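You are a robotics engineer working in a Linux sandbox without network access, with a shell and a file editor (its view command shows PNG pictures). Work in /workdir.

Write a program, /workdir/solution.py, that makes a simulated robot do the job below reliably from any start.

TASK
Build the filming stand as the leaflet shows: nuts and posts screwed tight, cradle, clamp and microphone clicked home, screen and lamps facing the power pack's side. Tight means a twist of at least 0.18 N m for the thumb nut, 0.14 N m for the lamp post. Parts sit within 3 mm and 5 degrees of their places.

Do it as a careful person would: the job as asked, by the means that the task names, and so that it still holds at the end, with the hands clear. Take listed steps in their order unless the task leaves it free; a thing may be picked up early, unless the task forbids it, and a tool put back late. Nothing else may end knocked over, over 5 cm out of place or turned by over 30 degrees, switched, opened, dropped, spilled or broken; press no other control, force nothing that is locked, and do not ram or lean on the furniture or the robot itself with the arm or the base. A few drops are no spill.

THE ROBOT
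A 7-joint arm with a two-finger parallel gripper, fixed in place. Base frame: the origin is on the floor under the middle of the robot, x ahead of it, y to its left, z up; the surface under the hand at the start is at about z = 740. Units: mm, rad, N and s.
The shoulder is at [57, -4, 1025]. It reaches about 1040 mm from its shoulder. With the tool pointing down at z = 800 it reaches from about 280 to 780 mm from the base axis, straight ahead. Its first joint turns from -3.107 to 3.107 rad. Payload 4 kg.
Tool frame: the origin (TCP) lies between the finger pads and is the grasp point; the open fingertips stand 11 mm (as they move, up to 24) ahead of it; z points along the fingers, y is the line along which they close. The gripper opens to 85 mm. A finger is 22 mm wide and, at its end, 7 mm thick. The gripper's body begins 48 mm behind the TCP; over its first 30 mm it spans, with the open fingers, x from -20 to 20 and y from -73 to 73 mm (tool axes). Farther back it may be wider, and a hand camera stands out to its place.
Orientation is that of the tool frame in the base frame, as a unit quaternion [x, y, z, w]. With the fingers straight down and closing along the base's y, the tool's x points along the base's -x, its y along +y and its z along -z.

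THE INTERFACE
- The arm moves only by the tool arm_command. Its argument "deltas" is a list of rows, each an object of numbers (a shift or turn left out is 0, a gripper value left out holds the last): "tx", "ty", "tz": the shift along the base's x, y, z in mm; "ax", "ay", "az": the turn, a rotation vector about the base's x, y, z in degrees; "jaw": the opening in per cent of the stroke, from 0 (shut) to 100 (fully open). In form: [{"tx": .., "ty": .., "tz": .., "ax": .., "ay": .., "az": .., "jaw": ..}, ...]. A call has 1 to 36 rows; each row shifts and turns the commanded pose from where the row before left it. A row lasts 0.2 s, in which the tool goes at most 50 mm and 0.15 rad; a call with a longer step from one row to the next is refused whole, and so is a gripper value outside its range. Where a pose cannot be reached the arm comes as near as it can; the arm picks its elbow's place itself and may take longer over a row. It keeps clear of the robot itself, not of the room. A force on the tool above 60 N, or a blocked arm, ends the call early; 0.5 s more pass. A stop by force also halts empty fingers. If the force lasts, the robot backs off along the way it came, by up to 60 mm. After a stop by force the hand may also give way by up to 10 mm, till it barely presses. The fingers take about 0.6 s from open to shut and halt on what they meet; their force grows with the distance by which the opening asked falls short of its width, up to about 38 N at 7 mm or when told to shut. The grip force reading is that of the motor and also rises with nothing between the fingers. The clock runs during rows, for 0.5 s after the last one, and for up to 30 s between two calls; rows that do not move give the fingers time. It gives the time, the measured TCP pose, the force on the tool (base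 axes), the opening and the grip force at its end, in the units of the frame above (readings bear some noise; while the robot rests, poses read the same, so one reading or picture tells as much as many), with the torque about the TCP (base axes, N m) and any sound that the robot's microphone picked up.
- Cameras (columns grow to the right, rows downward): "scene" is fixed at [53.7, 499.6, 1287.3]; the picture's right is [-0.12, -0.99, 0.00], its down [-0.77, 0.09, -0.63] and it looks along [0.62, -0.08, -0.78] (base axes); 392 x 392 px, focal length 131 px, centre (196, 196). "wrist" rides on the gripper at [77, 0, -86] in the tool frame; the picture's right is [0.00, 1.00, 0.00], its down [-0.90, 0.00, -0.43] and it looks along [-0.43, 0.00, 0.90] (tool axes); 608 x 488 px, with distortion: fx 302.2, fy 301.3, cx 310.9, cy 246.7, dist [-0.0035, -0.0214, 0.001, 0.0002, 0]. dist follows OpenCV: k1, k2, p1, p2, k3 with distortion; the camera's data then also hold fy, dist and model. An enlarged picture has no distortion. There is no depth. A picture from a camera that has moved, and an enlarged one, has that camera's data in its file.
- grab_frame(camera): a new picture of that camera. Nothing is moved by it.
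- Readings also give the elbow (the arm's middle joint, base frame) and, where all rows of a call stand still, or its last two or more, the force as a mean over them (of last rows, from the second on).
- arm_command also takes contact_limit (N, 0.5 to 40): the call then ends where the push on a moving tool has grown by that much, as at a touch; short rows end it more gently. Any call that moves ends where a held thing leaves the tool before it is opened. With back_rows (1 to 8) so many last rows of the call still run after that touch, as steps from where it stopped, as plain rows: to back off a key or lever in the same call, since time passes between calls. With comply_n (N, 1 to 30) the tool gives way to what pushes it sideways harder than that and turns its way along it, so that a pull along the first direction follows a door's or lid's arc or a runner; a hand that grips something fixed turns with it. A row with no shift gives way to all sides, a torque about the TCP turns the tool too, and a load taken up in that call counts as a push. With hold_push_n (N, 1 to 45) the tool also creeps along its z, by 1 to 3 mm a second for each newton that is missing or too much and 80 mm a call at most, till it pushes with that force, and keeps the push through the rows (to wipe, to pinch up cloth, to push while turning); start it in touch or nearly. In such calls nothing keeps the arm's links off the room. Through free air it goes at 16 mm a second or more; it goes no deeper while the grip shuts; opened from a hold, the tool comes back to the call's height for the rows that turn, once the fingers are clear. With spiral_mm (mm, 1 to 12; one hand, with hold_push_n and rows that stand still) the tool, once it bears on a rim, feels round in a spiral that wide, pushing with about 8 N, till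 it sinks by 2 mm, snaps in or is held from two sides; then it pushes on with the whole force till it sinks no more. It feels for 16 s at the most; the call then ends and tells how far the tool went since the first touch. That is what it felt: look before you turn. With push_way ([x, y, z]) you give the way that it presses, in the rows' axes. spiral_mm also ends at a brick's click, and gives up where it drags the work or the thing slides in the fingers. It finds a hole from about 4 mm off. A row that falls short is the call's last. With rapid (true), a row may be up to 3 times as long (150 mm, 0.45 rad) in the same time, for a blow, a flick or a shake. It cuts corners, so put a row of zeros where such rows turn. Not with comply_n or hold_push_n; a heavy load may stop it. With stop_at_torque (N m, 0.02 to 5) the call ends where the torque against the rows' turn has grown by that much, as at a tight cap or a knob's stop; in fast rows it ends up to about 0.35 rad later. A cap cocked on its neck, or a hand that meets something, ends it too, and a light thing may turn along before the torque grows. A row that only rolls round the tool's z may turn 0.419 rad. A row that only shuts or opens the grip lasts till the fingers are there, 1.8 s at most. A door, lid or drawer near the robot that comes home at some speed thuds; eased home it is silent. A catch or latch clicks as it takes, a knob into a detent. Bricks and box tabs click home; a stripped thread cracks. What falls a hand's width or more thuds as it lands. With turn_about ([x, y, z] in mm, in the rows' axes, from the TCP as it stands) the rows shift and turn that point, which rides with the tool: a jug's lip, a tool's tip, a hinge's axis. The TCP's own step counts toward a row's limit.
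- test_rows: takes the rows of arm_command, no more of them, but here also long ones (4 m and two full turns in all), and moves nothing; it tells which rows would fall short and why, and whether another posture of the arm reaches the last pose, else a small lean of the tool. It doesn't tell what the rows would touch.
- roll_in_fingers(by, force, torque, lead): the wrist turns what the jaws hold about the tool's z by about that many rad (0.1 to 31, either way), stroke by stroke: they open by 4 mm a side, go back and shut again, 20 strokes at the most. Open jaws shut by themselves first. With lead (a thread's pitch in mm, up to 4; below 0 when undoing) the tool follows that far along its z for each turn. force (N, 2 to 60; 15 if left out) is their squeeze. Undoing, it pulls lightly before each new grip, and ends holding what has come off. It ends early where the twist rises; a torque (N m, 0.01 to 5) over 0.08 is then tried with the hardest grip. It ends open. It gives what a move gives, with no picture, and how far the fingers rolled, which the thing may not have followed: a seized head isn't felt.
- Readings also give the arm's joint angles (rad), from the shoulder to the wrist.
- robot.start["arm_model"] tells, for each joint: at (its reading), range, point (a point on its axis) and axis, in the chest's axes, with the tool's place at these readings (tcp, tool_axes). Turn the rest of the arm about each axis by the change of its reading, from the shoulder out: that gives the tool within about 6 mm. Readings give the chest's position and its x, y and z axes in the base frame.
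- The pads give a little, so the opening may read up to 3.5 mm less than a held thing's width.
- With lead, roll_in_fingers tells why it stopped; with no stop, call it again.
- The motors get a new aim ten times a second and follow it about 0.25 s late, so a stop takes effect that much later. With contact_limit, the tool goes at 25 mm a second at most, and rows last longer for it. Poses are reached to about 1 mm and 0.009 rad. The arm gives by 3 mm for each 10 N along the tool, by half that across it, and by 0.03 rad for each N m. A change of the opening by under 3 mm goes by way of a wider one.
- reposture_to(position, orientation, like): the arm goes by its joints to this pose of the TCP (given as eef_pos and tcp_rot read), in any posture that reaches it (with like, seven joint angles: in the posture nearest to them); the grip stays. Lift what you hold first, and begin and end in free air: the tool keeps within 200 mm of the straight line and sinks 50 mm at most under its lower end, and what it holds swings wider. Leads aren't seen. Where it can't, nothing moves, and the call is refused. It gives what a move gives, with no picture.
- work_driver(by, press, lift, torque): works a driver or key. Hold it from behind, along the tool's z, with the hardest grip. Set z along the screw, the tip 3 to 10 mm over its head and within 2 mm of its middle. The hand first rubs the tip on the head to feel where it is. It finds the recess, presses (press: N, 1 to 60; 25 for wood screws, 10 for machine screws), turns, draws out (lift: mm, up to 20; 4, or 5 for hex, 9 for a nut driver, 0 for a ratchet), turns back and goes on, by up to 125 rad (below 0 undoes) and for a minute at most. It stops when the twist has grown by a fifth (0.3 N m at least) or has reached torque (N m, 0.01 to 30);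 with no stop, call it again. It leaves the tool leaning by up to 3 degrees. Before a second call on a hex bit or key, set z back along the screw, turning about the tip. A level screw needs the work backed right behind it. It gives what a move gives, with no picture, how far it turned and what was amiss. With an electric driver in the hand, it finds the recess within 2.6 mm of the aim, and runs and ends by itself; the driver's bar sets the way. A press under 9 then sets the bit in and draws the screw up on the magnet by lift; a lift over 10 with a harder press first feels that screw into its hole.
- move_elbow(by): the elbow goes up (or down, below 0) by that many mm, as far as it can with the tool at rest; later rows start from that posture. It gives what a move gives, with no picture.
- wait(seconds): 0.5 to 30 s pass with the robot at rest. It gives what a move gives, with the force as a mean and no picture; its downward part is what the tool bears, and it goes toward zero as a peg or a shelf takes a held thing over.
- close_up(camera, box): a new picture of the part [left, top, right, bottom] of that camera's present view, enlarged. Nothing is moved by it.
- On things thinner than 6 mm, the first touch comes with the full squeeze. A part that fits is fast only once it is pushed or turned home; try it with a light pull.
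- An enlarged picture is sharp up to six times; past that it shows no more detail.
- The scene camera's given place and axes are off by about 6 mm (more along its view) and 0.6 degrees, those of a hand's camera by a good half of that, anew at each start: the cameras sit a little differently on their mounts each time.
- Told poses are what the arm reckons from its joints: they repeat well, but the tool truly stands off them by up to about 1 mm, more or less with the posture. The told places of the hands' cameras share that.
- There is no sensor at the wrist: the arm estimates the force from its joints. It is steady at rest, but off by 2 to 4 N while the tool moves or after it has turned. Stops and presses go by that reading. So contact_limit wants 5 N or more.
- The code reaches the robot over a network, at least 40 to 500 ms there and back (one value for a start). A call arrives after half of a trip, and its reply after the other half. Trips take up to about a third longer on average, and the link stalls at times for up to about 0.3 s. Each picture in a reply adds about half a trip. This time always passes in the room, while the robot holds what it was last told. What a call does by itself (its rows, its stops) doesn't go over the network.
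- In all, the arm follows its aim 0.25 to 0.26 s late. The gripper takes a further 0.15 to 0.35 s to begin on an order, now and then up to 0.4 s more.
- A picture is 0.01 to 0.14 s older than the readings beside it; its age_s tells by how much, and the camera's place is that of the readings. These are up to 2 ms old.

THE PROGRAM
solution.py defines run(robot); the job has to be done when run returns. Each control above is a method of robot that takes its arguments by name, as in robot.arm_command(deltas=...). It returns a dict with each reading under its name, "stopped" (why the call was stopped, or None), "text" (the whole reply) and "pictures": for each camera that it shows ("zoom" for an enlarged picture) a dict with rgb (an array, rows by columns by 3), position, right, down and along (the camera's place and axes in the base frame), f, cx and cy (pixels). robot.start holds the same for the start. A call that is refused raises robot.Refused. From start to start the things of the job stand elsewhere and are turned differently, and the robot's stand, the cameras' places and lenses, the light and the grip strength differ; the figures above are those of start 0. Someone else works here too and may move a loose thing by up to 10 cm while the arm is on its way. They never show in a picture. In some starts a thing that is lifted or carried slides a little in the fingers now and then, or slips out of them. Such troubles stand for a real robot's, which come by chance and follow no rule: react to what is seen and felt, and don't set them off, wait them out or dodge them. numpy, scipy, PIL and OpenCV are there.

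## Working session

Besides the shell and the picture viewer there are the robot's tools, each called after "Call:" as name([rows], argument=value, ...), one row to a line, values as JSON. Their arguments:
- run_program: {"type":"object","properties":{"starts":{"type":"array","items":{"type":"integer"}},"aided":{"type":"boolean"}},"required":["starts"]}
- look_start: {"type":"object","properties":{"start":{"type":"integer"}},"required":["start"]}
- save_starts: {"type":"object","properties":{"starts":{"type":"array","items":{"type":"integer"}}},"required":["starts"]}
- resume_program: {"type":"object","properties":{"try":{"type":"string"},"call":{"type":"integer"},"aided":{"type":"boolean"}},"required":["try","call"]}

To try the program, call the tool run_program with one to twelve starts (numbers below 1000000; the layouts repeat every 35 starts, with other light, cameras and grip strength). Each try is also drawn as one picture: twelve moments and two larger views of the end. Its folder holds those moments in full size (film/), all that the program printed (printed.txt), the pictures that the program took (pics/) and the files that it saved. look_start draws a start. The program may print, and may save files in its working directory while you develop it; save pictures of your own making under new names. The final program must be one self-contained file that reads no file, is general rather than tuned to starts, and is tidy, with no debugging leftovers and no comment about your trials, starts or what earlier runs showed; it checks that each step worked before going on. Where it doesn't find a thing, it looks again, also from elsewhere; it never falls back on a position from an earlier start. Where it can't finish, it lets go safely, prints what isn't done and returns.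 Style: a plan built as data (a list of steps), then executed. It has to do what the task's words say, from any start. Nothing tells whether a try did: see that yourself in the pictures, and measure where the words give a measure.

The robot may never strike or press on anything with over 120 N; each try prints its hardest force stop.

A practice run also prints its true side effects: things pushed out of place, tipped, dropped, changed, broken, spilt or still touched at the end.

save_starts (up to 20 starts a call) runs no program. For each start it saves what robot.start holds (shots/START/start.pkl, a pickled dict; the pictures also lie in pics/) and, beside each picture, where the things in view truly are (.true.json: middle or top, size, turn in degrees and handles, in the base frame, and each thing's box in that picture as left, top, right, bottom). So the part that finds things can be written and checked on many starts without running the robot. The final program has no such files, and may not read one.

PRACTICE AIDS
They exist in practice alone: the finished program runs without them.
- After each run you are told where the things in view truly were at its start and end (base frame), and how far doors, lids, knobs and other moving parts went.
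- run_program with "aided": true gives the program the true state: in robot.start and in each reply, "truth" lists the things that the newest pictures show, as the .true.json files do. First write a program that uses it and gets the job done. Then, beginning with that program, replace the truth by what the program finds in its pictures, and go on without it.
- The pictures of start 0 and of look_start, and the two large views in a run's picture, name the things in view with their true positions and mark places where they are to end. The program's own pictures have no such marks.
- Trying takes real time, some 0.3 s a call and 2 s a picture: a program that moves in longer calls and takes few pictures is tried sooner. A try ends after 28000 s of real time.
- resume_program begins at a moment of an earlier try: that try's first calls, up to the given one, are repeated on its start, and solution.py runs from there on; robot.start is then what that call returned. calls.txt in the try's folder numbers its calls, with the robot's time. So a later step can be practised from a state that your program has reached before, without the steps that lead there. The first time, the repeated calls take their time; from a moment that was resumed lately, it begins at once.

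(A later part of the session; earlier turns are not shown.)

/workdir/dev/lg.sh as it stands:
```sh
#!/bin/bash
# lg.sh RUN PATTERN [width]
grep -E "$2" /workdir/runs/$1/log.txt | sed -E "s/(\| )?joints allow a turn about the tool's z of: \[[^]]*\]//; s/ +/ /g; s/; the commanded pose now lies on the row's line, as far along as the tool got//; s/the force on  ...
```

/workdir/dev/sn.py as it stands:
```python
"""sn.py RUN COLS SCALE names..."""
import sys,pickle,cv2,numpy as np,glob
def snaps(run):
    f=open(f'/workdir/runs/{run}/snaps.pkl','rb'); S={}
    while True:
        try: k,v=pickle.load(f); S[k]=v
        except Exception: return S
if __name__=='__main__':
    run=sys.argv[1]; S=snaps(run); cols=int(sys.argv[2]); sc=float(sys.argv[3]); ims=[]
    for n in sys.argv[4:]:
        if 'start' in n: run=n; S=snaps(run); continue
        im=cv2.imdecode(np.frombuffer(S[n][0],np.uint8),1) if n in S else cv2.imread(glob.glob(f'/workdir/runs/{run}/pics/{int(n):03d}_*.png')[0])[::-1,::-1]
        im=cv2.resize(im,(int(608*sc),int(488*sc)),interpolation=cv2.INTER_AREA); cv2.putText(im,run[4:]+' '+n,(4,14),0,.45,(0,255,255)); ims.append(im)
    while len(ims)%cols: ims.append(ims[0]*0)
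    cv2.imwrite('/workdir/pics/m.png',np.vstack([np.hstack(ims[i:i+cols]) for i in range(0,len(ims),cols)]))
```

Call:
run_program(starts=[105,107,109,111,113,115], aided=true)

```text
start 105: the program ran to its end; ended at 3416 s after 1086 calls; force stops 0; side effects: none; picture: runs/018_start105/film.png
truly, at the start (base frame, mm): cross bar middle [524.0, 435.0, 759.0], turned -41.0 degrees; spacer tube middle [457.0, 166.0, 757.0], turned 136.0 degrees; video lamp middle [542.0, 85.0, 764.0], turned -22.0 degrees; warm filter middle [659.0, 169.0, 775.0], turned -28.0 degrees; spacer tube middle [82.0, 452.0, 757.0], turned -16.0 degrees; video lamp middle [458.0, 65.0, 764.0], turned 44.0 degrees; warm filter middle [733.0, 129.0, 775.0], turned -28.0 degrees; filming phone middle [285.0, 644.0, 774.0], turned -51.0 degrees; foam windscreen middle [196.0, 714.0, 755.0], turned -131.0 degrees; power pack middle [658.0, 24.0, 752.0], turned 169.0 degrees; shutter remote middle [412.0, 108.0, 747.0], turned -109.0 degrees; thumb nut middle [259.0, 450.0, 747.0], turned -47.0 degrees; lamp post middle [377.0, 203.0, 768.0], turned -102.0 degrees; thumb nut middle [89.0, 516.0, 747.0], turned -115.0 degrees; lamp post middle [820.0, 267.0, 768.0], turned -135.0 degrees; phone cradle middle [277.0, 546.0, 771.0], turned -45.0 degrees
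truly, at the end (base frame, mm): cross bar middle [432.0, 347.0, 797.0], turned 135.0 degrees; video lamp middle [534.0, 240.0, 866.0], turned -46.0 degrees; video lamp middle [324.0, 448.0, 866.0], turned -44.0 degrees; warm filter middle [317.0, 440.0, 875.0], turned 136.0 degrees; filming phone middle [431.0, 346.0, 830.0], turned 135.0 degrees; foam windscreen middle [246.0, 774.0, 755.0], turned 70.0 degrees; power pack middle [365.0, 322.0, 766.0], turned -45.0 degrees; shutter remote middle [425.0, 262.0, 761.0], turned -32.0 degrees; thumb nut middle [364.0, 413.0, 804.0], turned -78.0 degrees; lamp post middle [327.0, 451.0, 825.0], turned -74.0 degrees; thumb nut middle [498.0, 280.0, 804.0], turned 166.0 degrees; lamp post middle [537.0, 243.0, 825.0], turned -134.0 degrees; phone cradle middle [432.0, 347.0, 816.0], turned -45.0 degrees; top clamp middle [431.0, 346.0, 863.0], turned 135.0 degrees; microphone middle [431.0, 346.0, 890.0], turned -83.0 degrees; loan phone middle [163.0, 793.0, 773.0], turned -45.0 degrees
Not done: windscreen (the windscreen has moved)

start 107: the program ran to its end; ended at 2326 s after 813 calls; force stops 0; side effects: none; picture: runs/018_start107/film.png
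truly, at the start (base frame, mm): cross bar middle [502.0, 478.0, 759.0], turned -44.0 degrees; spacer tube middle [157.0, 433.0, 757.0], turned 142.0 degrees; video lamp middle [258.0, 355.0, 764.0], turned -102.0 degrees; warm filter middle [690.0, 390.0, 775.0], turned -48.0 degrees; spacer tube middle [352.0, 297.0, 757.0], turned 175.0 degrees; video lamp middle [784.0, 226.0, 764.0], turned -82.0 degrees; warm filter middle [746.0, 328.0, 775.0], turned -48.0 degrees; filming phone middle [342.0, 680.0, 774.0], turned -37.0 degrees; foam windscreen middle [207.0, 485.0, 755.0], turned 74.0 degrees; power pack middle [543.0, 241.0, 752.0], turned -122.0 degrees; shutter remote middle [469.0, 137.0, 747.0], turned 54.0 degrees; thumb nut middle [362.0, 223.0, 747.0], turned 9.0 degrees; lamp post middle [645.0, 160.0, 768.0], turned 166.0 degrees; thumb nut middle [69.0, 509.0, 747.0], turned -133.0 degrees; lamp post middle [698.0, 181.0, 768.0], turned 88.0 degrees; phone cradle middle [253.0, 635.0, 771.0], turned -42.0 degrees
truly, at the end (base frame, mm): cross bar middle [431.0, 417.0, 797.0], turned -44.0 degrees; video lamp middle [535.0, 310.0, 866.0], turned -44.0 degrees; warm filter middle [315.0, 510.0, 875.0], turned 136.0 degrees; video lamp middle [323.0, 517.0, 866.0], turned -44.0 degrees; warm filter middle [526.0, 302.0, 875.0], turned -44.0 degrees; filming phone middle [310.0, 642.0, 754.0], turned -35.0 degrees; foam windscreen middle [207.0, 485.0, 755.0], turned 74.0 degrees; power pack middle [364.0, 393.0, 766.0], turned -45.0 degrees; shutter remote middle [425.0, 334.0, 761.0], turned 87.0 degrees; thumb nut middle [498.0, 351.0, 804.0], turned 13.0 degrees; lamp post middle [537.0, 313.0, 825.0], turned 168.0 degrees; thumb nut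 middle [364.0, 483.0, 804.0], turned 169.0 degrees; lamp post middle [326.0, 520.0, 825.0], turned 139.0 degrees; phone cradle middle [431.0, 417.0, 816.0], turned -45.0 degrees; top clamp middle [33.0, 588.0, 751.0], turned -13.0 degrees; microphone middle [148.0, 525.0, 769.0], turned -56.0 degrees
Not done: phone, clamp, microphone, windscreen (the phone can't be grasped where it is)

start 109: the program ran to its end; ended at 3351 s after 1015 calls; force stops 0; side effects: none; picture: runs/018_start109/film.png
truly, at the start (base frame, mm): cross bar middle [554.0, 467.0, 759.0], turned -37.0 degrees; spacer tube middle [323.0, 338.0, 757.0], turned -95.0 degrees; video lamp middle [564.0, 177.0, 764.0], turned 47.0 degrees; warm filter middle [765.0, 297.0, 775.0], turned -25.0 degrees; spacer tube middle [365.0, 262.0, 757.0], turned -51.0 degrees; video lamp middle [643.0, 251.0, 764.0], turned -159.0 degrees; warm filter middle [842.0, 262.0, 775.0], turned -25.0 degrees; filming phone middle [354.0, 685.0, 774.0], turned -13.0 degrees; foam windscreen middle [181.0, 454.0, 755.0], turned -68.0 degrees; power pack middle [677.0, 124.0, 752.0], turned 78.0 degrees; shutter remote middle [484.0, 78.0, 747.0], turned -152.0 degrees; thumb nut middle [108.0, 504.0, 747.0], turned -169.0 degrees; lamp post middle [442.0, 197.0, 768.0], turned 168.0 degrees; thumb nut middle [273.0, 492.0, 747.0], turned 100.0 degrees; lamp post middle [306.0, 262.0, 768.0], turned -125.0 degrees; phone cradle middle [301.0, 584.0, 771.0], turned -45.0 degrees
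truly, at the end (base frame, mm): cross bar middle [466.0, 381.0, 797.0], turned 135.0 degrees; spacer tube middle [400.0, 448.0, 771.0], turned -96.0 degrees; video lamp middle [569.0, 274.0, 866.0], turned -45.0 degrees; spacer tube middle [533.0, 315.0, 771.0], turned -48.0 degrees; video lamp middle [359.0, 483.0, 866.0], turned -45.0 degrees; warm filter middle [351.0, 475.0, 875.0], turned 135.0 degrees; filming phone middle [354.0, 724.0, 754.0], turned -13.0 degrees; foam windscreen middle [181.0, 454.0, 755.0], turned -68.0 degrees; power pack middle [401.0, 358.0, 766.0], turned 135.0 degrees; shutter remote middle [460.0, 298.0, 761.0], turned -123.0 degrees; thumb nut middle [400.0, 448.0, 804.0], turned 142.0 degrees; lamp post middle [362.0, 486.0, 825.0], turned -163.0 degrees; thumb nut middle [533.0, 315.0, 804.0], turned 51.0 degrees; lamp post middle [571.0, 276.0, 825.0], turned -133.0 degrees; phone cradle middle [466.0, 381.0, 816.0], turned -45.0 degrees; top clamp middle [79.0, 630.0, 751.0], turned 51.0 degrees
GAVE UP right filter the filter can't be grasped where it is
Not done: phone, clamp, microphone, windscreen (the phone can't be grasped where it is)

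start 111: the program ran to its end; ended at 3175 s after 1063 calls; force stops 0; side effects: none; picture: runs/018_start111/film.png
truly, at the start (base frame, mm): cross bar middle [620.0, -25.0, 759.0], turned -86.0 degrees; spacer tube middle [514.0, 394.0, 757.0], turned 61.0 degrees; video lamp middle [532.0, -304.0, 764.0], turned -180.0 degrees; warm filter middle [638.0, -296.0, 775.0], turned -72.0 degrees; spacer tube middle [739.0, 243.0, 757.0], turned 168.0 degrees; video lamp middle [326.0, -117.0, 764.0], turned 10.0 degrees; filming phone middle [613.0, 253.0, 774.0], turned -90.0 degrees; foam windscreen middle [393.0, 451.0, 755.0], turned 78.0 degrees; power pack middle [398.0, -206.0, 752.0], turned 18.0 degrees; shutter remote middle [566.0, -441.0, 747.0], turned -40.0 degrees; thumb nut middle [312.0, 293.0, 747.0], turned -161.0 degrees; lamp post middle [423.0, -284.0, 768.0], turned -162.0 degrees; thumb nut middle [451.0, 211.0, 747.0], turned -55.0 degrees; lamp post middle [352.0, -285.0, 768.0], turned 121.0 degrees; phone cradle middle [533.0, 230.0, 771.0], turned -83.0 degrees; top clamp middle [312.0, 372.0, 751.0], turned 80.0 degrees
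truly, at the end (base frame, mm): cross bar middle [501.0, -11.0, 797.0], turned -90.0 degrees; spacer tube middle [500.0, 84.0, 771.0], turned 36.0 degrees; video lamp middle [498.0, 137.0, 866.0], turned -89.0 degrees; warm filter middle [485.0, -158.0, 875.0], turned -90.0 degrees; spacer tube middle [501.0, -104.0, 771.0], turned 32.0 degrees; video lamp middle [497.0, -158.0, 866.0], turned -91.0 degrees; warm filter middle [486.0, 137.0, 875.0], turned 90.0 degrees; filming phone middle [501.0, -10.0, 830.0], turned 90.0 degrees; foam windscreen middle [393.0, 451.0, 755.0], turned 78.0 degrees; power pack middle [437.0, 20.0, 766.0], turned 90.0 degrees; shutter remote middle [436.0, -65.0, 761.0], turned 3.0 degrees; thumb nut middle [500.0, 84.0, 804.0], turned 146.0 degrees; lamp post middle [501.0, 137.0, 825.0], turned -119.0 degrees; thumb nut middle [500.0, -104.0, 804.0], turned 178.0 degrees; lamp post middle [501.0, -159.0, 825.0], turned 150.0 degrees; phone cradle middle [501.0, -11.0, 816.0], turned -90.0 degrees
Not done: phone, clamp, microphone, windscreen (the phone does not sit right)

start 113: the program ran to its end; ended at 3321 s after 990 calls; force stops 2, the hardest at 74 N; side effects: none; picture: runs/018_start113/film.png
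truly, at the start (base frame, mm): cross bar middle [599.0, 447.0, 759.0], turned -47.0 degrees; video lamp middle [554.0, 101.0, 764.0], turned -16.0 degrees; warm filter middle [691.0, 251.0, 775.0], turned -52.0 degrees; video lamp middle [605.0, 202.0, 764.0], turned -173.0 degrees; warm filter middle [743.0, 185.0, 775.0], turned -52.0 degrees; filming phone middle [402.0, 638.0, 774.0], turned -44.0 degrees; foam windscreen middle [333.0, 402.0, 755.0], turned -17.0 degrees; power pack middle [315.0, 276.0, 752.0], turned 153.0 degrees; shutter remote middle [653.0, 107.0, 747.0], turned 12.0 degrees; lamp post middle [456.0, 168.0, 768.0], turned -80.0 degrees; lamp post middle [848.0, 120.0, 768.0], turned -69.0 degrees; phone cradle middle [304.0, 625.0, 778.0], turned 134.0 degrees; stand foot middle [482.0, 327.0, 776.0], turned -45.0 degrees; filter block middle [717.0, 218.0, 750.0], turned -52.0 degrees; bar rest middle [599.0, 447.0, 745.0], turned 43.0 degrees
truly, at the end (base frame, mm): cross bar middle [502.0, 347.0, 797.0], turned 135.0 degrees; video lamp middle [604.0, 239.0, 866.0], turned -43.0 degrees; warm filter middle [385.0, 441.0, 875.0], turned 133.0 degrees; video lamp middle [394.0, 449.0, 866.0], turned -48.0 degrees; warm filter middle [596.0, 230.0, 875.0], turned -43.0 degrees; filming phone middle [384.0, 606.0, 768.0], turned -46.0 degrees; power pack middle [435.0, 323.0, 766.0], turned -45.0 degrees; phone cradle middle [502.0, 347.0, 816.0], turned 135.0 degrees; loan phone middle [234.0, 793.0, 773.0], turned -45.0 degrees; loan phone middle [177.0, 849.0, 773.0], turned -45.0 degrees; loan phone middle [121.0, 906.0, 773.0], turned -45.0 degrees; phone block middle [402.0, 638.0, 750.0], turned -44.0 degrees; cradle block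 middle [340.0, 597.0, 746.0], turned -49.0 degrees; leaflet middle [655.0, 638.0, 873.0], turned -49.0 degrees
Not done: phone, clamp, microphone, windscreen (the fingers missed the phone)

start 115: the program ran to its end; ended at 2485 s after 854 calls; force stops 0; side effects: none; picture: runs/018_start115/film.png
truly, at the start (base frame, mm): cross bar middle [508.0, 474.0, 759.0], turned -45.0 degrees; spacer tube middle [185.0, 448.0, 757.0], turned 42.0 degrees; video lamp middle [500.0, 229.0, 764.0], turned 65.0 degrees; warm filter middle [601.0, 280.0, 775.0], turned -51.0 degrees; spacer tube middle [217.0, 372.0, 757.0], turned -123.0 degrees; video lamp middle [524.0, 21.0, 764.0], turned -10.0 degrees; warm filter middle [654.0, 215.0, 775.0], turned -51.0 degrees; filming phone middle [286.0, 649.0, 774.0], turned -34.0 degrees; foam windscreen middle [98.0, 683.0, 755.0], turned 99.0 degrees; power pack middle [325.0, 238.0, 752.0], turned 139.0 degrees; shutter remote middle [779.0, 337.0, 747.0], turned -7.0 degrees; thumb nut middle [159.0, 352.0, 747.0], turned -49.0 degrees; lamp post middle [248.0, 247.0, 768.0], turned 135.0 degrees; thumb nut middle [190.0, 521.0, 747.0], turned -155.0 degrees; lamp post middle [517.0, 151.0, 768.0], turned 26.0 degrees; phone cradle middle [225.0, 585.0, 771.0], turned -39.0 degrees
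truly, at the end (base frame, mm): cross bar middle [395.0, 383.0, 797.0], turned -45.0 degrees; spacer tube middle [463.0, 316.0, 771.0], turned 12.0 degrees; video lamp middle [289.0, 485.0, 866.0], turned -45.0 degrees; warm filter middle [280.0, 477.0, 875.0], turned 135.0 degrees; spacer tube middle [329.0, 449.0, 771.0], turned -128.0 degrees; video lamp middle [496.0, 274.0, 866.0], turned -45.0 degrees; warm filter middle [488.0, 266.0, 875.0], turned -45.0 degrees; filming phone middle [396.0, 382.0, 830.0], turned -45.0 degrees; foam windscreen middle [396.0, 382.0, 912.0], turned 150.0 degrees; power pack middle [329.0, 358.0, 766.0], turned -45.0 degrees; shutter remote middle [390.0, 298.0, 761.0], turned -26.0 degrees; thumb nut middle [462.0, 316.0, 804.0], turned -99.0 degrees; lamp post middle [291.0, 488.0, 825.0], turned 138.0 degrees; thumb nut middle [329.0, 448.0, 804.0], turned 167.0 degrees; lamp post middle [499.0, 277.0, 825.0], turned 50.0 degrees; phone cradle middle [395.0, 383.0, 816.0], turned -45.0 degrees
```

```bash
cd /workdir; for s in 105 111; do echo "== $s"; bash dev/lg.sh 018_start$s "INDUCED|TROUBLE|GONE|UNDONE|pinned|blocked|front phone|STEP (left f|right f|ph|cla|mic|wind)" 130 | grep -v "slipped out"; done
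```

```text
== 105
[115 275] TROUBLE the thumb nut has moved
[123 292] GONE ['thumb nut']
[135 333] pinned thumb nut 0.92 [ 241.3 354.3 739. -161.4 1.3] None v135b
[143 359] pinned thumb nut 0.87 [241.1 354.1 739.6 -41.5 0.7] None v143b
[389 1086] STEP left filter
[404 1123] INDUCED left filter 10 5 27 [529.8 326.3 974.6 41.7 179.8]
[422 1184] pinned filter 0.55 [636.3 308.7 740.4 59.4 89.3] None v422a
[430 1218] STEP left filter
[438 1238] pinned filter 0.56 [636.3 308.7 740.3 59.5 89.6] None v438a
[445 1267] TROUBLE the fingers missed the filter
[459 1312] STEP left filter
[487 1379] STEP right filter
[495 1399] pinned filter 0.52 [648.1 323.8 740.4 57.6 89.4] None v495a
[514 1455] pinned filter 0.57 [557.8 122.6 740.5 0.2 89.6] None v514b
[543 1525] STEP phone
[550 1549] front phone [0.79, 0.66] [282.3 644.2 743.8 -50.9 1.2]
[569 1600] TROUBLE the phone does not sit right
[591 1678] STEP phone
[599 1703] pinned phone 0.26 [429.9 347. 800.3 134.7 0.8] None v599b
[618 1766] TROUBLE the phone does not sit right
[640 1844] STEP phone
[648 1869] pinned phone 0.27 [430.2 347.6 800.7 -45.7 1.1] None v648b
[652 1893] STEP clamp
[663 1917] INDUCED clamp 2 5 19 [269.6 287. 907. 41.7 180. ]
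[681 1988] pinned clamp 0.74 [ 257.5 279.9 747.6 -140.2 0.2] None v681a
[697 2050] STEP clamp
[705 2076] pinned clamp 0.73 [ 257.6 280.1 747.8 -140. 0.2] None v705a
[720 2116] STEP microphone
[731 2140] INDUCED microphone 3 7 16 [173.9 481.4 979.1 73.7 179.8]
[749 2197] pinned microphone 0.42 [172.4 480.6 753.5 -46.5 0.2] microphone block v749b
[765 2258] STEP microphone
[774 2289] pinned microphone 0.39 [ 172.4 480.7 753.6 -142.5 0.2] microphone block v774b
[789 2326] STEP windscreen
[800 2349] INDUCED windscreen 2 5 18 [227.8 687.3 900.1 115.5 175.1]
[818 2410] pinned windscreen 0.54 [ 259.2 768.1 753.2 -103. 88.1] None v818b
[835 2478] STEP windscreen
[843 2505] pinned windscreen 0.48 [259.1 768.2 753.2 57.9 87.5] None v843b
[847 2526] TROUBLE the windscreen has moved
[869 2604] STEP windscreen
[877 2632] pinned windscreen 0.51 [259.3 768.2 753.1 -90.8 87.9] None v877b
[881 2654] TROUBLE the windscreen has moved
[903 2732] STEP windscreen
[911 2758] pinned windscreen 0.51 [259.2 768.2 753.2 56.5 87.8] None v911b
[915 2778] TROUBLE the windscreen has moved
[937 2854] STEP windscreen
[945 2881] pinned windscreen 0.54 [259.2 768.3 753.3 58.5 88.2] None v945b
[949 2899] TROUBLE the windscreen has moved
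[971 2976] STEP windscreen
[979 3003] pinned windscreen 0.53 [259.2 768.4 752.8 55.4 87.4] None v979b
[983 3025] TROUBLE the windscreen has moved
[1005 3103] STEP windscreen
[1013 3130] pinned windscreen 0.52 [259.3 768.5 753. 57.2 87.8] None v1013b
[1017 3152] TROUBLE the windscreen has moved
[1039 3233] STEP windscreen
[1047 3260] pinned windscreen 0.52 [259.2 768.5 752.7 57.5 87.9] None v1047b
[1051 3282] TROUBLE the windscreen has moved
[1073 3362] STEP windscreen
[1081 3390] pinned windscreen 0.52 [ 259.2 768.3 753. -106.3 88. ] None v1081b
[1085 3411] TROUBLE the windscreen has moved
== 111
[122 301] TROUBLE the cross bar does not sit right
[136 333] pinned cross bar 0.37 [500.7 -10.1 793.6 89.6 4.3] foot v136c
[205 543] TROUBLE the thumb nut has moved
[213 557] GONE ['thumb nut']
[225 592] pinned thumb nut 0.87 [407.6 255.2 739.5 36.4 2.1] None v225b
[233 612] pinned thumb nut 0.91 [407.4 255.3 739.5 96.9 0.5] None v233b
[360 974] INDUCED cradle 3 5 14 [535.7 144.5 910.6 94.1 180. ]
[379 1052] pinned cradle 0.63 [532.4 230.1 751.5 95.9 0.1] cradle block v379c
[387 1082] pinned cradle 0.65 [532.3 230.1 752. 95.9 0.2] cradle block v387c
[441 1213] TROUBLE the right lamp post has moved
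[464 1271] STEP left filter
[479 1301] INDUCED left filter 15 5 27 [ 639. -199.9 957.7 -42.8 179.7]
[500 1379] STEP left filter
[528 1436] STEP right filter
[547 1528] pinned filter 0.10 [603.5 456. 737.3 -0.4 9. ] None v547a
[577 1702] pinned filter 0.16 [ 636.5 -295.4 745.8 -72.4 7. ] filter block v577b
[585 1720] pinned filter 0.14 [ 636.6 -295.3 746.2 -72.4 6.6] filter block v585b
[607 1767] STEP phone
[613 1784] front phone [0.83, 0.71] [612.6 254.2 744.7 -90. 0.7]
[632 1828] TROUBLE the phone does not sit right
[654 1902] STEP phone
[662 1921] pinned phone 0.30 [500.7 -10.9 801.3 89.4 0.4] None v662b
[681 1976] TROUBLE the phone does not sit right
[703 2052] STEP phone
[711 2071] pinned phone 0.29 [500.7 -11. 801. 89.3 0.4] None v711b
[730 2127] TROUBLE the phone does not sit right
[752 2203] STEP phone
[760 2223] pinned phone 0.32 [501.4 -12. 801.5 88.9 1.6] None v760b
[779 2279] TROUBLE the phone does not sit right
[801 2357] STEP phone
[809 2376] pinned phone 0.28 [501.1 -10.6 800.9 89.4 0.5] None v809b
[829 2450] TROUBLE the phone does not sit right
[851 2525] STEP phone
[859 2544] pinned phone 0.29 [501. -10.3 800.8 89.2 0.3] None v859b
[878 2596] TROUBLE the phone does not sit right
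[900 2670] STEP phone
[908 2690] pinned phone 0.31 [501. -10.5 801.3 89.5 0.5] None v908b
[927 2747] TROUBLE the phone does not sit right
[949 2822] STEP phone
[957 2842] pinned phone 0.35 [501. -9.8 858.3 -90.5 179.9] None v957b
[977 2922] pinned phone 0.31 [ 524. -262.4 800.3 -139.5 89.3] None v977a
[994 2976] front phone [0.74, 0.66] [ 504.9 -289.9 738.9 44.6 1. ]
[1013 3017] TROUBLE the phone does not sit right
[1035 3092] STEP phone
[1043 3112] pinned phone 0.28 [500.7 -10.7 801.1 89.2 0.4] None v1043b
[1062 3169] TROUBLE the phone does not sit right
```

```bash
cd /workdir && bash dev/lg.sh 018_start105 "^\[(55[0-9]|56[0-9]) " 200 | grep -v picture; bash dev/lg.sh 018_start111 "^\[(62[5-9]|63[0-2]) " 200 | grep -v picture; grep -h "seated phone" runs/01[3478]*/log.txt | cut -c1-100; python3 dev/sn.py 018_start105 3 .65 v569b v599b v648b 018_start111 v632b v662b v613b
```

```text
[550 1549] measure phone block 3 [ 0.5 -0.16 -0. 0. -0. -0.14] 0.88 [0.84 0.65] v550a
[550 1549] measure phone 3 [-1.03 -0.06 -0.93 0. 1.18 0.18] 0.80 [0.74 0.77] v550b
[550 1549] front phone [0.79, 0.66] [282.3 644.2 743.8 -50.9 1.2]
[550 1549] grasp cost 2.56 ((0, 0, 44), 8, 28, array([ 70.88, 681.98, -223.5 , -121.75, 0.48, 0.78]), array([ 0., 0., 33.]), True)
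[551 1556] travel [283.9 644.8 843.5 129.1 179.1] rows 1 14 None 
[552 1556] measure phone 4 [ 0.08 0.13 -0.38 -0. -0. -0.38] 0.77 [0.76 0.95] v552a
[554 1560] measure phone 5 [ 0.08 0.07 -0.11 -0. -0. -0.13] 0.76 [0.79 0.94] v554a
[555 1562] shut [-0.2 0.22 0.29 0.09 -0.11 0.45] F[1.8, -0.5, 0.1] T[0.17, 0.25, 0.02] w8.4 g38.9  
[556 1565] lifted True F[-0.6, 0.5, -1.9] T[-0.05, -0.04, -0.17] w8.4 g39.1 
[557 1573] travel [430.6 346.8 926.7 -45.6 179.4] rows 6 26 None 
[558 1573] hold [ 0.86 0.05 -3.68 0.01 1.1 -0.03] 0.80 0.87 v558a
[558 1573] measure foot 1 [-0.13 0.51 0. -0. -0. 0.28] 0.76 [0.76 0.49] v558b
[558 1573] measure cradle 1 [-0.16 0.38 -0. 0. 0. 0.01] 0.74 [0.74 0.58] v558c
[560 1576] hold [ 0.73 0.05 -3.62 0.02 0.92 -0.03] 0.80 0.86 v560a
[560 1576] measure foot 2 [ 0.04 -0.2 0. 0. 0. 0.22] 0.81 [0.82 0.47] v560b
[560 1576] measure cradle 2 [-0.03 0.03 -0. 0. 0. -0.02] 0.76 [0.75 0.52] v560c
[562 1585] lowered False [-0.12 -0.62 -1.29 -0.42 -0.08 0.12] F[-0.9, -0.6, 4.2] T[-0.1, 0.02, 0.11] w8.4 g38.9 
[566 1594] travel [429.9 347.8 939.1 43.2 180. ] rows 1 13 None 
[568 1600] travel [ 429.9 347.8 939.1 -116.8 180. ] rows 1 22 None 
[569 1600] measure foot 2 [-0.22 -0.22 0. -0. -0. 0.33] 0.76 [0.72 0.49] v569a
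[569 1600] measure phone 2 [ 0.93 0.8 -0.52 0.98 -1.24 -0.04] 0.81 [0.85 0.7 ] v569b
[569 1600] seated phone [ 0.31 0.31 -0.54] 179.88 1.58
[569 1600] TROUBLE the phone does not sit right
[625 1815] lowered True [ 0.05 -0.11 -0.31 -0.12 0.09 -0.07] F[-2.1, -0.2, -0.4] T[0.02, -0.29, -0.06] w8.2 g41.9 | stopped in row 20: force
[629 1822] travel [500.6 -10.5 939.8 -1.4 180. ] rows 1 13 None 
[631 1828] travel [ 500.6 -10.5 939.8 -161.4 180. ] rows 1 22 None 
[632 1828] measure foot 2 [ 0.14 -0.15 0. -0. 0. 0.07] 0.70 [0.72 0.52] v632a
[632 1828] measure phone 2 [ 2.74 -0.48 -0.61 -0.12 -2.72 0.07] 0.83 [0.86 0.71] v632b
[632 1828] seated phone [ 1.39 -0.42 -0.66] -179.97 2.72
[632 1828] TROUBLE the phone does not sit right
[432 1117]   seated phone [-1.4   0.56 -1.28] 0.38 2.81
[452 1120]   seated phone [-1.13 -0.25 -1.03] 0.47 2.82
[541 1469]   seated phone [-1.85 -0.44 -0.68] 0.14 3.39
[553 1578]   seated phone [-1.27 -1.34 -1.09] -0.08 3.21
[557 1398]   seated phone [-1.05 -0.68 -1.04] 0.26 2.86
[569 1600]   seated phone [ 0.31  0.31 -0.54] 179.88 1.58
[599 1703]   seated phone [-0.34 -0.25 -0.37] 179.51 0.00
[618 1766]   seated phone [-0.21  0.27 -0.37] 179.63 0.51
[648 1869]   seated phone [-0.17  0.51 -0.05] -0.90 0.00
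[652 1893]   seated phone [-0.    0.48 -0.71] -0.44 0.28
[632 1828]   seated phone [ 1.39 -0.42 -0.66] -179.97 2.72
[662 1921]   seated phone [-0.07 -0.25 -0.17] 179.76 0.00
[681 1976]   seated phone [ 0.92 -0.37 -0.59] 179.92 2.43
[711 2071]   seated phone [-0.29 -0.1  -0.46] 179.69 0.00
[730 2127]   seated phone [ 1.14 -0.73 -0.87] 179.88 2.59
[760 2223]   seated phone [ 0.04 -0.5   0.03] 179.34 0.00
[779 2279]   seated phone [ 0.65  0.32 -0.45] -179.98 1.20
[809 2376]   seated phone [ 0.12  0.49 -0.55] 179.84 0.00
[829 2450]   seated phone [ 0.28  0.41 -0.1 ] 179.78 0.86
[859 2544]   seated phone [-0.05  0.65 -0.68] 179.60 0.00
[878 2596]   seated phone [ 0.3   0.55 -0.13] -179.84 0.73
[908 2690]   seated phone [-0.15  0.52 -0.09] 179.95 0.00
[927 2747]   seated phone [ 0.91  0.25 -0.2 ] -179.87 1.72
[957 2842]   seated phone [-0.05  0.84  0.05] -0.05 179.94
[1013 3017]   seated phone [ 1.07 -0.2  -0.74] 179.83 2.40
[1043 3112]   seated phone [-0.1   0.03 -0.32] 179.61 0.00
[1062 3169]   seated phone [ 0.7   0.09 -0.55] 179.88 2.14
[606 1773]   seated phone [-0.78 -0.45 -0.86] 0.18 2.31
```

View /workdir/pics/m.png

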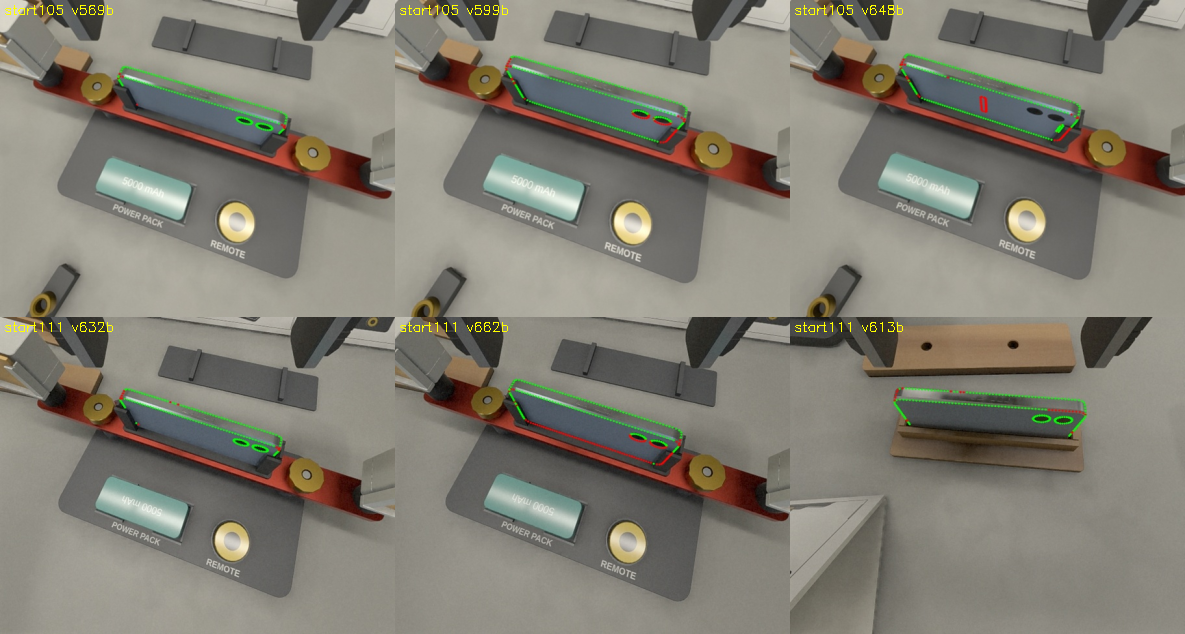

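```bash
cd /workdir && for s in 107 109 113 115; do echo "== $s"; bash dev/lg.sh 018_start$s "INDUCED|TROUBLE|GONE|UNDONE|pinned|blocked|NOTE" 110 | grep -v -E "slipped out|left the tool" | awk '{k=$2" "$3" "$4; if ($2=="pinned") k=$2" "$3" "int($5)$6; k=substr(k,1,20); if (c[k]++<2 || $2=="INDUCED") print}'; done
```

```text
== 107
[427 993] NOTE arm_command heard: thud
[429 996] INDUCED left filter 3 6 12 [679.4 316.5 981. 43.1 170.1]
[447 1045] pinned filter 0.36 [721.3 313.6 761. 132.3 89.8] None v447b
[464 1096] pinned filter 0.35 [721.3 313.4 760.7 132.2 89.8] None v464b
[483 1153] pinned filter 0.54 [656.1 272.2 741.1 -0.3 89.9] None v483a
[551 1297] INDUCED phone 1 6 33 [333. 654.8 944.8 142.5 160.1]
[570 1373] pinned phone 0.48 [326.8 666.4 748. -34.5 80.8] None v570c
[595 1462] pinned phone 0.48 [326.5 666.2 749.2 -34.5 83.7] None v595c
[595 1462] TROUBLE the phone can't be grasped where it is
[626 1578] pinned phone 0.47 [326.8 666.1 749.4 -34.6 83.8] None v626c
[626 1578] TROUBLE the phone can't be grasped where it is
[657 1696] pinned phone 0.45 [326.8 665.7 750.3 -34.7 84.1] None v657c
[657 1696] TROUBLE the phone can't be grasped where it is
[688 1814] pinned phone 0.48 [326.6 666.1 749.3 -34.5 83.7] None v688c
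[688 1814] TROUBLE the phone can't be grasped where it is
[719 1935] pinned phone 0.45 [326.5 666. 749.8 -34.6 84.4] None v719c
[719 1935] TROUBLE the phone can't be grasped where it is
[750 2055] pinned phone 0.45 [326.6 666.1 749.3 -34.7 83.9] None v750c
[750 2055] TROUBLE the phone can't be grasped where it is
[781 2175] pinned phone 0.51 [327. 666.3 749.6 -34.6 83.3] None v781c
[781 2175] TROUBLE the phone can't be grasped where it is
[812 2293] pinned phone 0.46 [326.4 666.2 749.2 -34.6 83.7] None v812c
[812 2293] TROUBLE the phone can't be grasped where it is
== 109
[451 1159] NOTE arm_command heard: thud
[453 1162] INDUCED left filter 12 6 28 [558.9 413.3 987.1 51.5 172.9]
[471 1222] pinned filter 0.45 [ 592.1 342.8 748.4 -109.4 83.3] None v471c
[488 1281] pinned filter 0.49 [ 592.2 342.8 748.3 -109.4 83.4] None v488c
[494 1312] TROUBLE the fingers missed the filter
[549 1449] pinned filter 0.47 [ 617.6 334.4 741.2 -110.1 89.2] None v549c
[549 1449] TROUBLE the filter can't be grasped where it is
[575 1547] pinned filter 0.50 [ 617.7 334.6 741.6 -109.9 90. ] None v575c
[575 1547] TROUBLE the filter can't be grasped where it is
[606 1660] pinned filter 0.50 [ 617.5 334.6 741.7 -109.9 89.9] None v606c
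[606 1660] TROUBLE the filter can't be grasped where it is
[632 1758] pinned filter 0.50 [ 617.5 334.7 741.6 -109.9 89.8] None v632c
[632 1758] TROUBLE the filter can't be grasped where it is
[658 1862] pinned filter 0.50 [ 617.5 334.5 741.5 -109.9 89.7] None v658c
[658 1862] TROUBLE the filter can't be grasped where it is
[689 1981] pinned filter 0.52 [ 617.5 334.7 741.4 -109.9 89.7] None v689c
[689 1981] TROUBLE the filter can't be grasped where it is
[715 2088] pinned filter 0.50 [ 617.5 334.6 741.6 -109.9 89.8] None v715c
[715 2088] TROUBLE the filter can't be grasped where it is
[746 2204] pinned filter 0.52 [ 617.5 334.5 741.5 -110. 89.7] None v746c
[746 2204] TROUBLE the filter can't be grasped where it is
[772 2307] pinned filter 0.48 [ 617.6 334.6 741.6 -109.9 89.9] None v772c
[772 2307] TROUBLE the filter can't be grasped where it is
[786 2369] NOTE arm_command heard: thud
[788 2372] INDUCED phone 5 7 30 [357.4 623.6 982.9 1.5 175.2]
[807 2455] pinned phone 0.44 [347.3 699.2 765.8 -13.4 114.5] None v807c
[827 2526] pinned phone 0.43 [347.5 699.2 765.9 -13.4 114.5] None v827c
[827 2526] TROUBLE the phone can't be grasped where it is
[853 2636] pinned phone 0.41 [347.7 699. 766.5 -12.9 114.6] None v853c
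[853 2636] TROUBLE the phone can't be grasped where it is
[879 2747] pinned phone 0.42 [346.7 697.7 765.5 -13.6 112.4] None v879c
[879 2747] TROUBLE the phone can't be grasped where it is
[905 2859] pinned phone 0.42 [347.3 699.3 766.2 -13.5 114.7] None v905c
[905 2859] TROUBLE the phone can't be grasped where it is
[931 2972] pinned phone 0.41 [347.3 698.7 766.9 -13.2 114.8] None v931c
[931 2972] TROUBLE the phone can't be grasped where it is
[957 3082] pinned phone 0.40 [346.8 697.6 765.7 -13.6 112.5] None v957c
[957 3082] TROUBLE the phone can't be grasped where it is
[988 3206] pinned phone 0.41 [347.6 698.7 766.7 -12.9 114.7] None v988c
[988 3206] TROUBLE the phone can't be grasped where it is
[1014 3318] pinned phone 0.40 [346.7 697.5 765.6 -13.5 112.4] None v1014c
[1014 3318] TROUBLE the phone can't be grasped where it is
== 113
[30 98] TROUBLE the remote has moved
[38 115] GONE ['remote']
[50 152] pinned remote 0.99 [701.5 44.3 740.5 135.4 0.6] None v50a
[58 176] pinned remote 0.99 [701.7 44.5 740.7 6.9 0.2] None v58a
[168 461] pinned cross bar 0.42 [599.5 449.2 751.1 -46.2 1.1] None v168d
[177 503] pinned cross bar 0.43 [599.4 449.1 751.2 133.8 0.3] None v177d
[456 1349] NOTE arm_command heard: thud
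[458 1352] INDUCED left filter 6 5 31 [627.3 302.1 968.9 -14.2 173.6]
[476 1415] pinned filter 0.48 [ 552.1 374. 750.8 -143.9 92.4] None v476c
[493 1478] pinned filter 0.48 [ 552.2 374.2 751.1 -143.9 92.5] None v493c
[512 1543] pinned filter 0.54 [238.2 479.5 741.5 -90. 89.4] None v512a
[552 1651] INDUCED right filter 1 6 11 [717.1 179.1 958.5 -51.4 179.8]
[570 1712] pinned filter 0.40 [743.3 192.8 763. 128.7 111.1] None v570b
[590 1779] pinned filter 0.40 [743.3 193. 763. 128.6 111.3] None v590b
[596 1812] TROUBLE the fingers missed the filter
[622 1895] pinned filter 0.45 [747.9 194. 750.4 127. 98.6] None v622b
[629 1929] NOTE arm_command heard: thud
[647 1986] pinned filter 0.57 [170. 357.4 741.6 175. 89.8] None v647b
[667 2053] pinned filter 0.56 [169.9 357.3 741.7 175. 89.7] None v667b
[703 2152] NOTE arm_command heard: thud
[705 2156] INDUCED phone 5 6 32 [409.1 577.6 968.2 113.3 172.2]
[723 2231] pinned phone 0.37 [256.4 773. 774.7 44.6 81.9] None v723a
[747 2312] pinned phone 0.48 [ 216.2 812.4 777. -134.6 92.1] None v747a
[750 2348] blocked [-4.92 -2.2 4.47 0.24 0.02 0.21] F[-0.9, -1.9, 0.7] T[0.18, -0.03, -0.11] w77.9 g1.0 | stop
[750 2348] TROUBLE something is in the way to the phone
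[780 2449] pinned phone 0.43 [ 212.4 815.7 776.5 -134.4 91.3] None v780a
[782 2484] TROUBLE the phone has moved
[812 2588] pinned phone 0.40 [257.5 773.9 774.8 44.2 87.5] None v812a
[815 2626] blocked [-10.77 -7.06 6.41 0.34 0.17 1.13] F[-2.0, -1.1, 0.9] T[-0.13, -0.08, -0.22] w77.9 g2.4 | s
[815 2626] TROUBLE something is in the way to the phone
[845 2718] pinned phone 0.46 [257.2 772.8 776.2 44.9 85. ] None v845a
[851 2758] TROUBLE the fingers missed the phone
[881 2850] pinned phone 0.46 [ 216.2 812.5 777.2 -134.6 91.9] None v881a
[884 2885] blocked [-9.54 -4.22 5.48 0.63 0.34 1.2 ] F[0.4, -2.4, 0.4] T[0.3, 0.0, 0.42] w79.5 g9.5 | stopped 
[884 2885] TROUBLE something is in the way to the phone
[914 2986] pinned phone 0.51 [ 215.7 812. 777.5 -134.3 92.1] None v914a
[920 3029] TROUBLE the fingers missed the phone
[922 3033] NOTE arm_command stopped in row 6: the force on the tool passed its limit at 74 N ; 
[950 3134] pinned phone 0.50 [ 215.7 812.2 777.5 -134.2 92.2] None v950a
[953 3172] blocked [-7.26 -2.44 5.74 0.32 0.25 0.92] F[0.3, -2.4, 0.8] T[0.46, 0.13, 0.34] w78.5 g2.3 | stops 
[953 3172] TROUBLE something is in the way to the phone
[983 3276] pinned phone 0.51 [ 215.7 812.3 777.3 -134.2 92.4] None v983a
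[989 3319] TROUBLE the fingers missed the phone
[990 3321] NOTE arm_command stopped in row 6: the force on the tool passed its limit at 71 N ; 
== 115
[64 258] pinned remote 0.92 [ 780.4 337.5 740.3 -166.8 1.6] None v64a
[72 281] pinned remote 0.95 [780.5 337.7 739.8 143.6 1.7] None v72a
[353 995] INDUCED cradle 2 5 15 [258.3 560.7 910.7 140. 179.8]
[371 1073] pinned cradle 0.69 [225.6 585.1 751.5 -40.1 0.1] cradle block v371b
[379 1114] pinned cradle 0.67 [225.6 585.2 751.8 -40. 0.1] cradle block v379b
[459 1298] INDUCED left filter 1 6 10 [601.6 279.5 958.3 -50.9 179.5]
[527 1521] pinned filter 0.13 [ 79.7 804.2 750.8 -29.9 33.5] None v527a
[533 1550] pinned filter 0.04 [ 136.4 786.1 761.1 -141.7 46.3] None v533a
[551 1638] pinned filter 0.12 [600.8 280.2 746. 129.2 6.6] filter block v551b
[559 1663] pinned filter 0.13 [600.6 280.3 745.5 129.3 6.7] filter block v559b
[617 1795] INDUCED clamp 1 4 16 [328.8 702.7 880.7 63.2 166.6]
[635 1854] pinned clamp 0.66 [311.7 738.5 747.5 56.3 0.1] None v635b
[661 1941] pinned clamp 0.66 [311.8 738.4 747.4 56.1 0.2] None v661b
[685 1997] NOTE arm_command heard: thud
[687 2000] INDUCED microphone 3 7 17 [ 93.3 498.2 978.9 89.5 180. ]
[705 2063] pinned microphone 0.44 [ 92.6 499.2 753.3 2.3 0.1] microphone block v705b
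[730 2147] pinned microphone 0.33 [ 92.5 499.3 752.8 -29.7 0.2] microphone block v730b
[754 2197] NOTE arm_command heard: thud
[756 2201] INDUCED windscreen 4 5 18 [200.9 625.9 924.9 83. 179.8]
[774 2251] pinned windscreen 0.52 [ 25. 611.6 753.5 -59.4 89.8] None v774a
[800 2338] pinned windscreen 0.50 [ 25.2 611.8 753.4 -63.1 89.4] None v800a
```

```bash
cd /workdir && bash dev/lg.sh 018_start105 "^\[(43[89]|44[0-5]|84[3-7]) " 200 | grep -v picture; bash dev/lg.sh 018_start109 "^\[(48[89]|49[0-4]) " 200 | grep -v picture;  bash dev/lg.sh 018_start113 "^\[(59[0-6]) " 200 | grep -v picture; python3 dev/sn.py 018_start105 3 .62 v847a v442a 018_start109 v492a v549c v827c 018_start107 v595c 018_start113 v594a v723a 018_start115 v551b
```

```text
[438 1238] pinned filter 0.56 [636.3 308.7 740.3 59.5 89.6] None v438a
[438 1238] grasp cost inf None
[438 1238] grasp cost inf None
[438 1238] grasp cost inf None
[438 1238] grasp cost 149.31 ((0, 0, 51), 21.6, 41.6, array([ 14.48, 494.14, -260.06, -236.08, -33.94, -30.39]), array([-15. , 0. , 18.5]), True)
[438 1238] grasp cost inf None
[438 1238] grasp cost inf None
[438 1238] grasp cost 71.37 ((0, 0, 51), 21.6, 41.6, array([ 6.71, 500.72, -260.86, -96.62, 39.73, -4.61]), array([ 0. , 0. , 18.5]), True)
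[438 1238] grasp cost inf None
[438 1238] grasp cost inf None
[438 1238] grasp cost 41.10 ((0, 0, 32), 49.6, 69.6, array([ 25.84, 670.98, -264.73, -236.34, -0.05, 0.08]), array([ 0. , 0. , 18.5]), False)
[439 1256] travel [663.9 292.5 802.3 -30.5 179.9] rows 1 14 None 
[440 1256] measure filter 4 [-0.01 -0.08 -0.06 0. 0. -0.01] 0.84 [0.89 1. ] v440a
[442 1260] measure filter 5 [ 0.02 -0. -0.16 0. 0. 0. ] 0.83 [0.84 1. ] v442a
[444 1264] shut [-0.93 1.93 5.64 -0.23 -0.08 0.13] F[-0.6, -0.1, 4.3] T[-0.03, 0.09, -0.06] w0.0 g28.9 
[445 1267] TROUBLE the fingers missed the filter
[843 2505] measure phone block 3 [-0.1 -0.18 0. 0. 0. -0.1 ] 0.80 [0.84 0.36] v843a
[843 2505] pinned windscreen 0.48 [259.1 768.2 753.2 57.9 87.5] None v843b
[843 2505] grasp cost 97.49 ((0, 0, 15), 30, 50, array([ 77.2 , 790.9 , -250.87, -109.85, -36.02, -19.58]), array([ 0. , 0. , 18.5]), False)
[844 2522] travel [208.7 763.8 805.8 139.6 139. ] rows 1 33 None 
[845 2522] measure windscreen 4 [ 0.07 0.03 0.28 0. -0. 0.27] 0.68 [0.54 1. ] v845a
[847 2526] measure windscreen 5 [ 0.02 0.06 -0.07 -0. -0. 0.08] 0.60 [0.3 1. ] v847a
[847 2526] TROUBLE the windscreen has moved
[488 1281] measure foot 3 [ 0.06 -0.06 0. 0. -0. 0.05] 0.83 [0.81 0.43] v488a
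[488 1281] measure bar rest 3 [ 0.12 0.07 -0. 0. -0. -0.01] 0.65 [0.6 0.92] v488b
[488 1281] pinned filter 0.49 [ 592.2 342.8 748.3 -109.4 83.4] None v488c
[488 1281] grasp cost inf None
[488 1281] grasp cost inf None
[488 1281] grasp cost inf None
[488 1281] grasp cost inf None
[488 1281] grasp cost inf None
[488 1281] grasp cost 72.55 ((0, 0, 51), 21.6, 41.6, array([ 17.3 , 615.91, -260.1 , -332.25, 18.62, -35.4 ]), array([ 0. , 0. , 18.5]), True)
[488 1281] grasp cost 71.76 ((0, 0, 51), 21.6, 41.6, array([ 14.4 , 632.03, -260.1 , -284.35, 38.75, -9.92]), array([ 0. , 0. , 18.5]), True)
[488 1281] grasp cost inf None
[488 1281] grasp cost inf None
[488 1281] grasp cost 82.09 ((0, 0, 29.1), 58.2, 78.2, array([ 34.96, 620.52, -254.6 , -145.63, -0.12, 11.98]), array([ 0. , 0. , 18.5]), False)
[489 1304] travel [575.6 360.7 811.5 69.9 168. ] rows 1 28 None 
[490 1304] measure filter 4 [-0.03 0.04 -0.04 0. 0. 0.06] 0.80 [0.89 1. ] v490a
[492 1308] measure filter 5 [-0.05 0.01 -0.45 -0. 0. 0.03] 0.78 [0.81 1. ] v492a
[493 1310] shut [-1.54 -1.84 6.85 0.59 -0.21 -0.17] F[2.5, 0.2, 4.3] T[-0.04, 0.04, 0.09] w0.0 g33.9  
[494 1312] TROUBLE the fingers missed the filter
[590 1779] measure filter block 3 [-0.05 0.16 0. 0. 0. -0.05] 0.79 [0.77 0.84] v590a
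[590 1779] pinned filter 0.40 [743.3 193. 763. 128.6 111.3] None v590b
[590 1779] grasp cost inf None
[590 1779] grasp cost 80.46 ((0, 0, 51), 21.6, 41.6, array([ 72.26, 535.14, -258.89, -207.14, 13.69, 26.7 ]), array([ 0. , 0. , 18.5]), True)
[590 1779] grasp cost 80.29 ((0, 0, 51), 21.6, 41.6, array([ 73.18, 542.03, -258.89, -163.06, -8.74, 28.7 ]), array([ 0. , 0. , 18.5]), True)
[590 1779] grasp cost 71.00 ((0, 0, 51), 21.6, 41.6, array([ 76.5 , 534.28, -259.77, -121.38, -34.15, 20.83]), array([ 0. , 0. , 18.5]), True)
[590 1779] grasp cost 71.25 ((0, 0, 51), 21.6, 41.6, array([ 76.54, 492.92, -259.77, -256.41, -38.88, -9.4 ]), array([ 0. , 0. , 18.5]), True)
[590 1779] grasp cost 70.47 ((0, 0, 51), 21.6, 41.6, array([ 74. , 481.93, -259.77, -208.88, -19.32, -35.02]), array([ 0. , 0. , 18.5]), True)
[590 1779] grasp cost 70.28 ((0, 0, 51), 21.6, 41.6, array([ 72.73, 474.74, -259.77, -162.61, 11.96, -38.17]), array([ 0. , 0. , 18.5]), True)
[590 1779] grasp cost 70.98 ((0, 0, 51), 21.6, 41.6, array([ 12.62, 546.27, -259.77, -237.5 , 33.74, 21.49]), array([ 0. , 0. , 18.5]), True)
[590 1779] grasp cost 116.22 ((0, 0, 51), 21.6, 41.6, array([ 67.95, 518.79, -257.71, -66.94, 21.55, 13.24]), array([ 0. , 0. , 18.5]), True)
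[590 1779] grasp cost 171.79 ((0, 0, 29.1), 58.2, 78.2, array([ 17.56, 731.98, -252. , -234.25, -58.97, -14.18]), array([ 0. , 0. , 18.5]), False)
[591 1804] travel [739. 252.2 793.6 -19.1 119.3] rows 1 26 None 
[592 1804] measure filter 4 [ 0.06 0. 0.19 0. 0. -0.07] 0.71 [0.64 1. ] v592a
[594 1808] measure filter 5 [ 0.4 -0.24 0.95 -0. 0. 0.07] 0.74 [0.86 1. ] v594a
[595 1811] shut [ 1.04 0.53 0.16 0.19 0.11 -0.18] F[2.0, 2.4, -1.1] T[-0.2, 0.01, -0.33] w0.0 g26.6  
[596 1812] TROUBLE the fingers missed the filter
```

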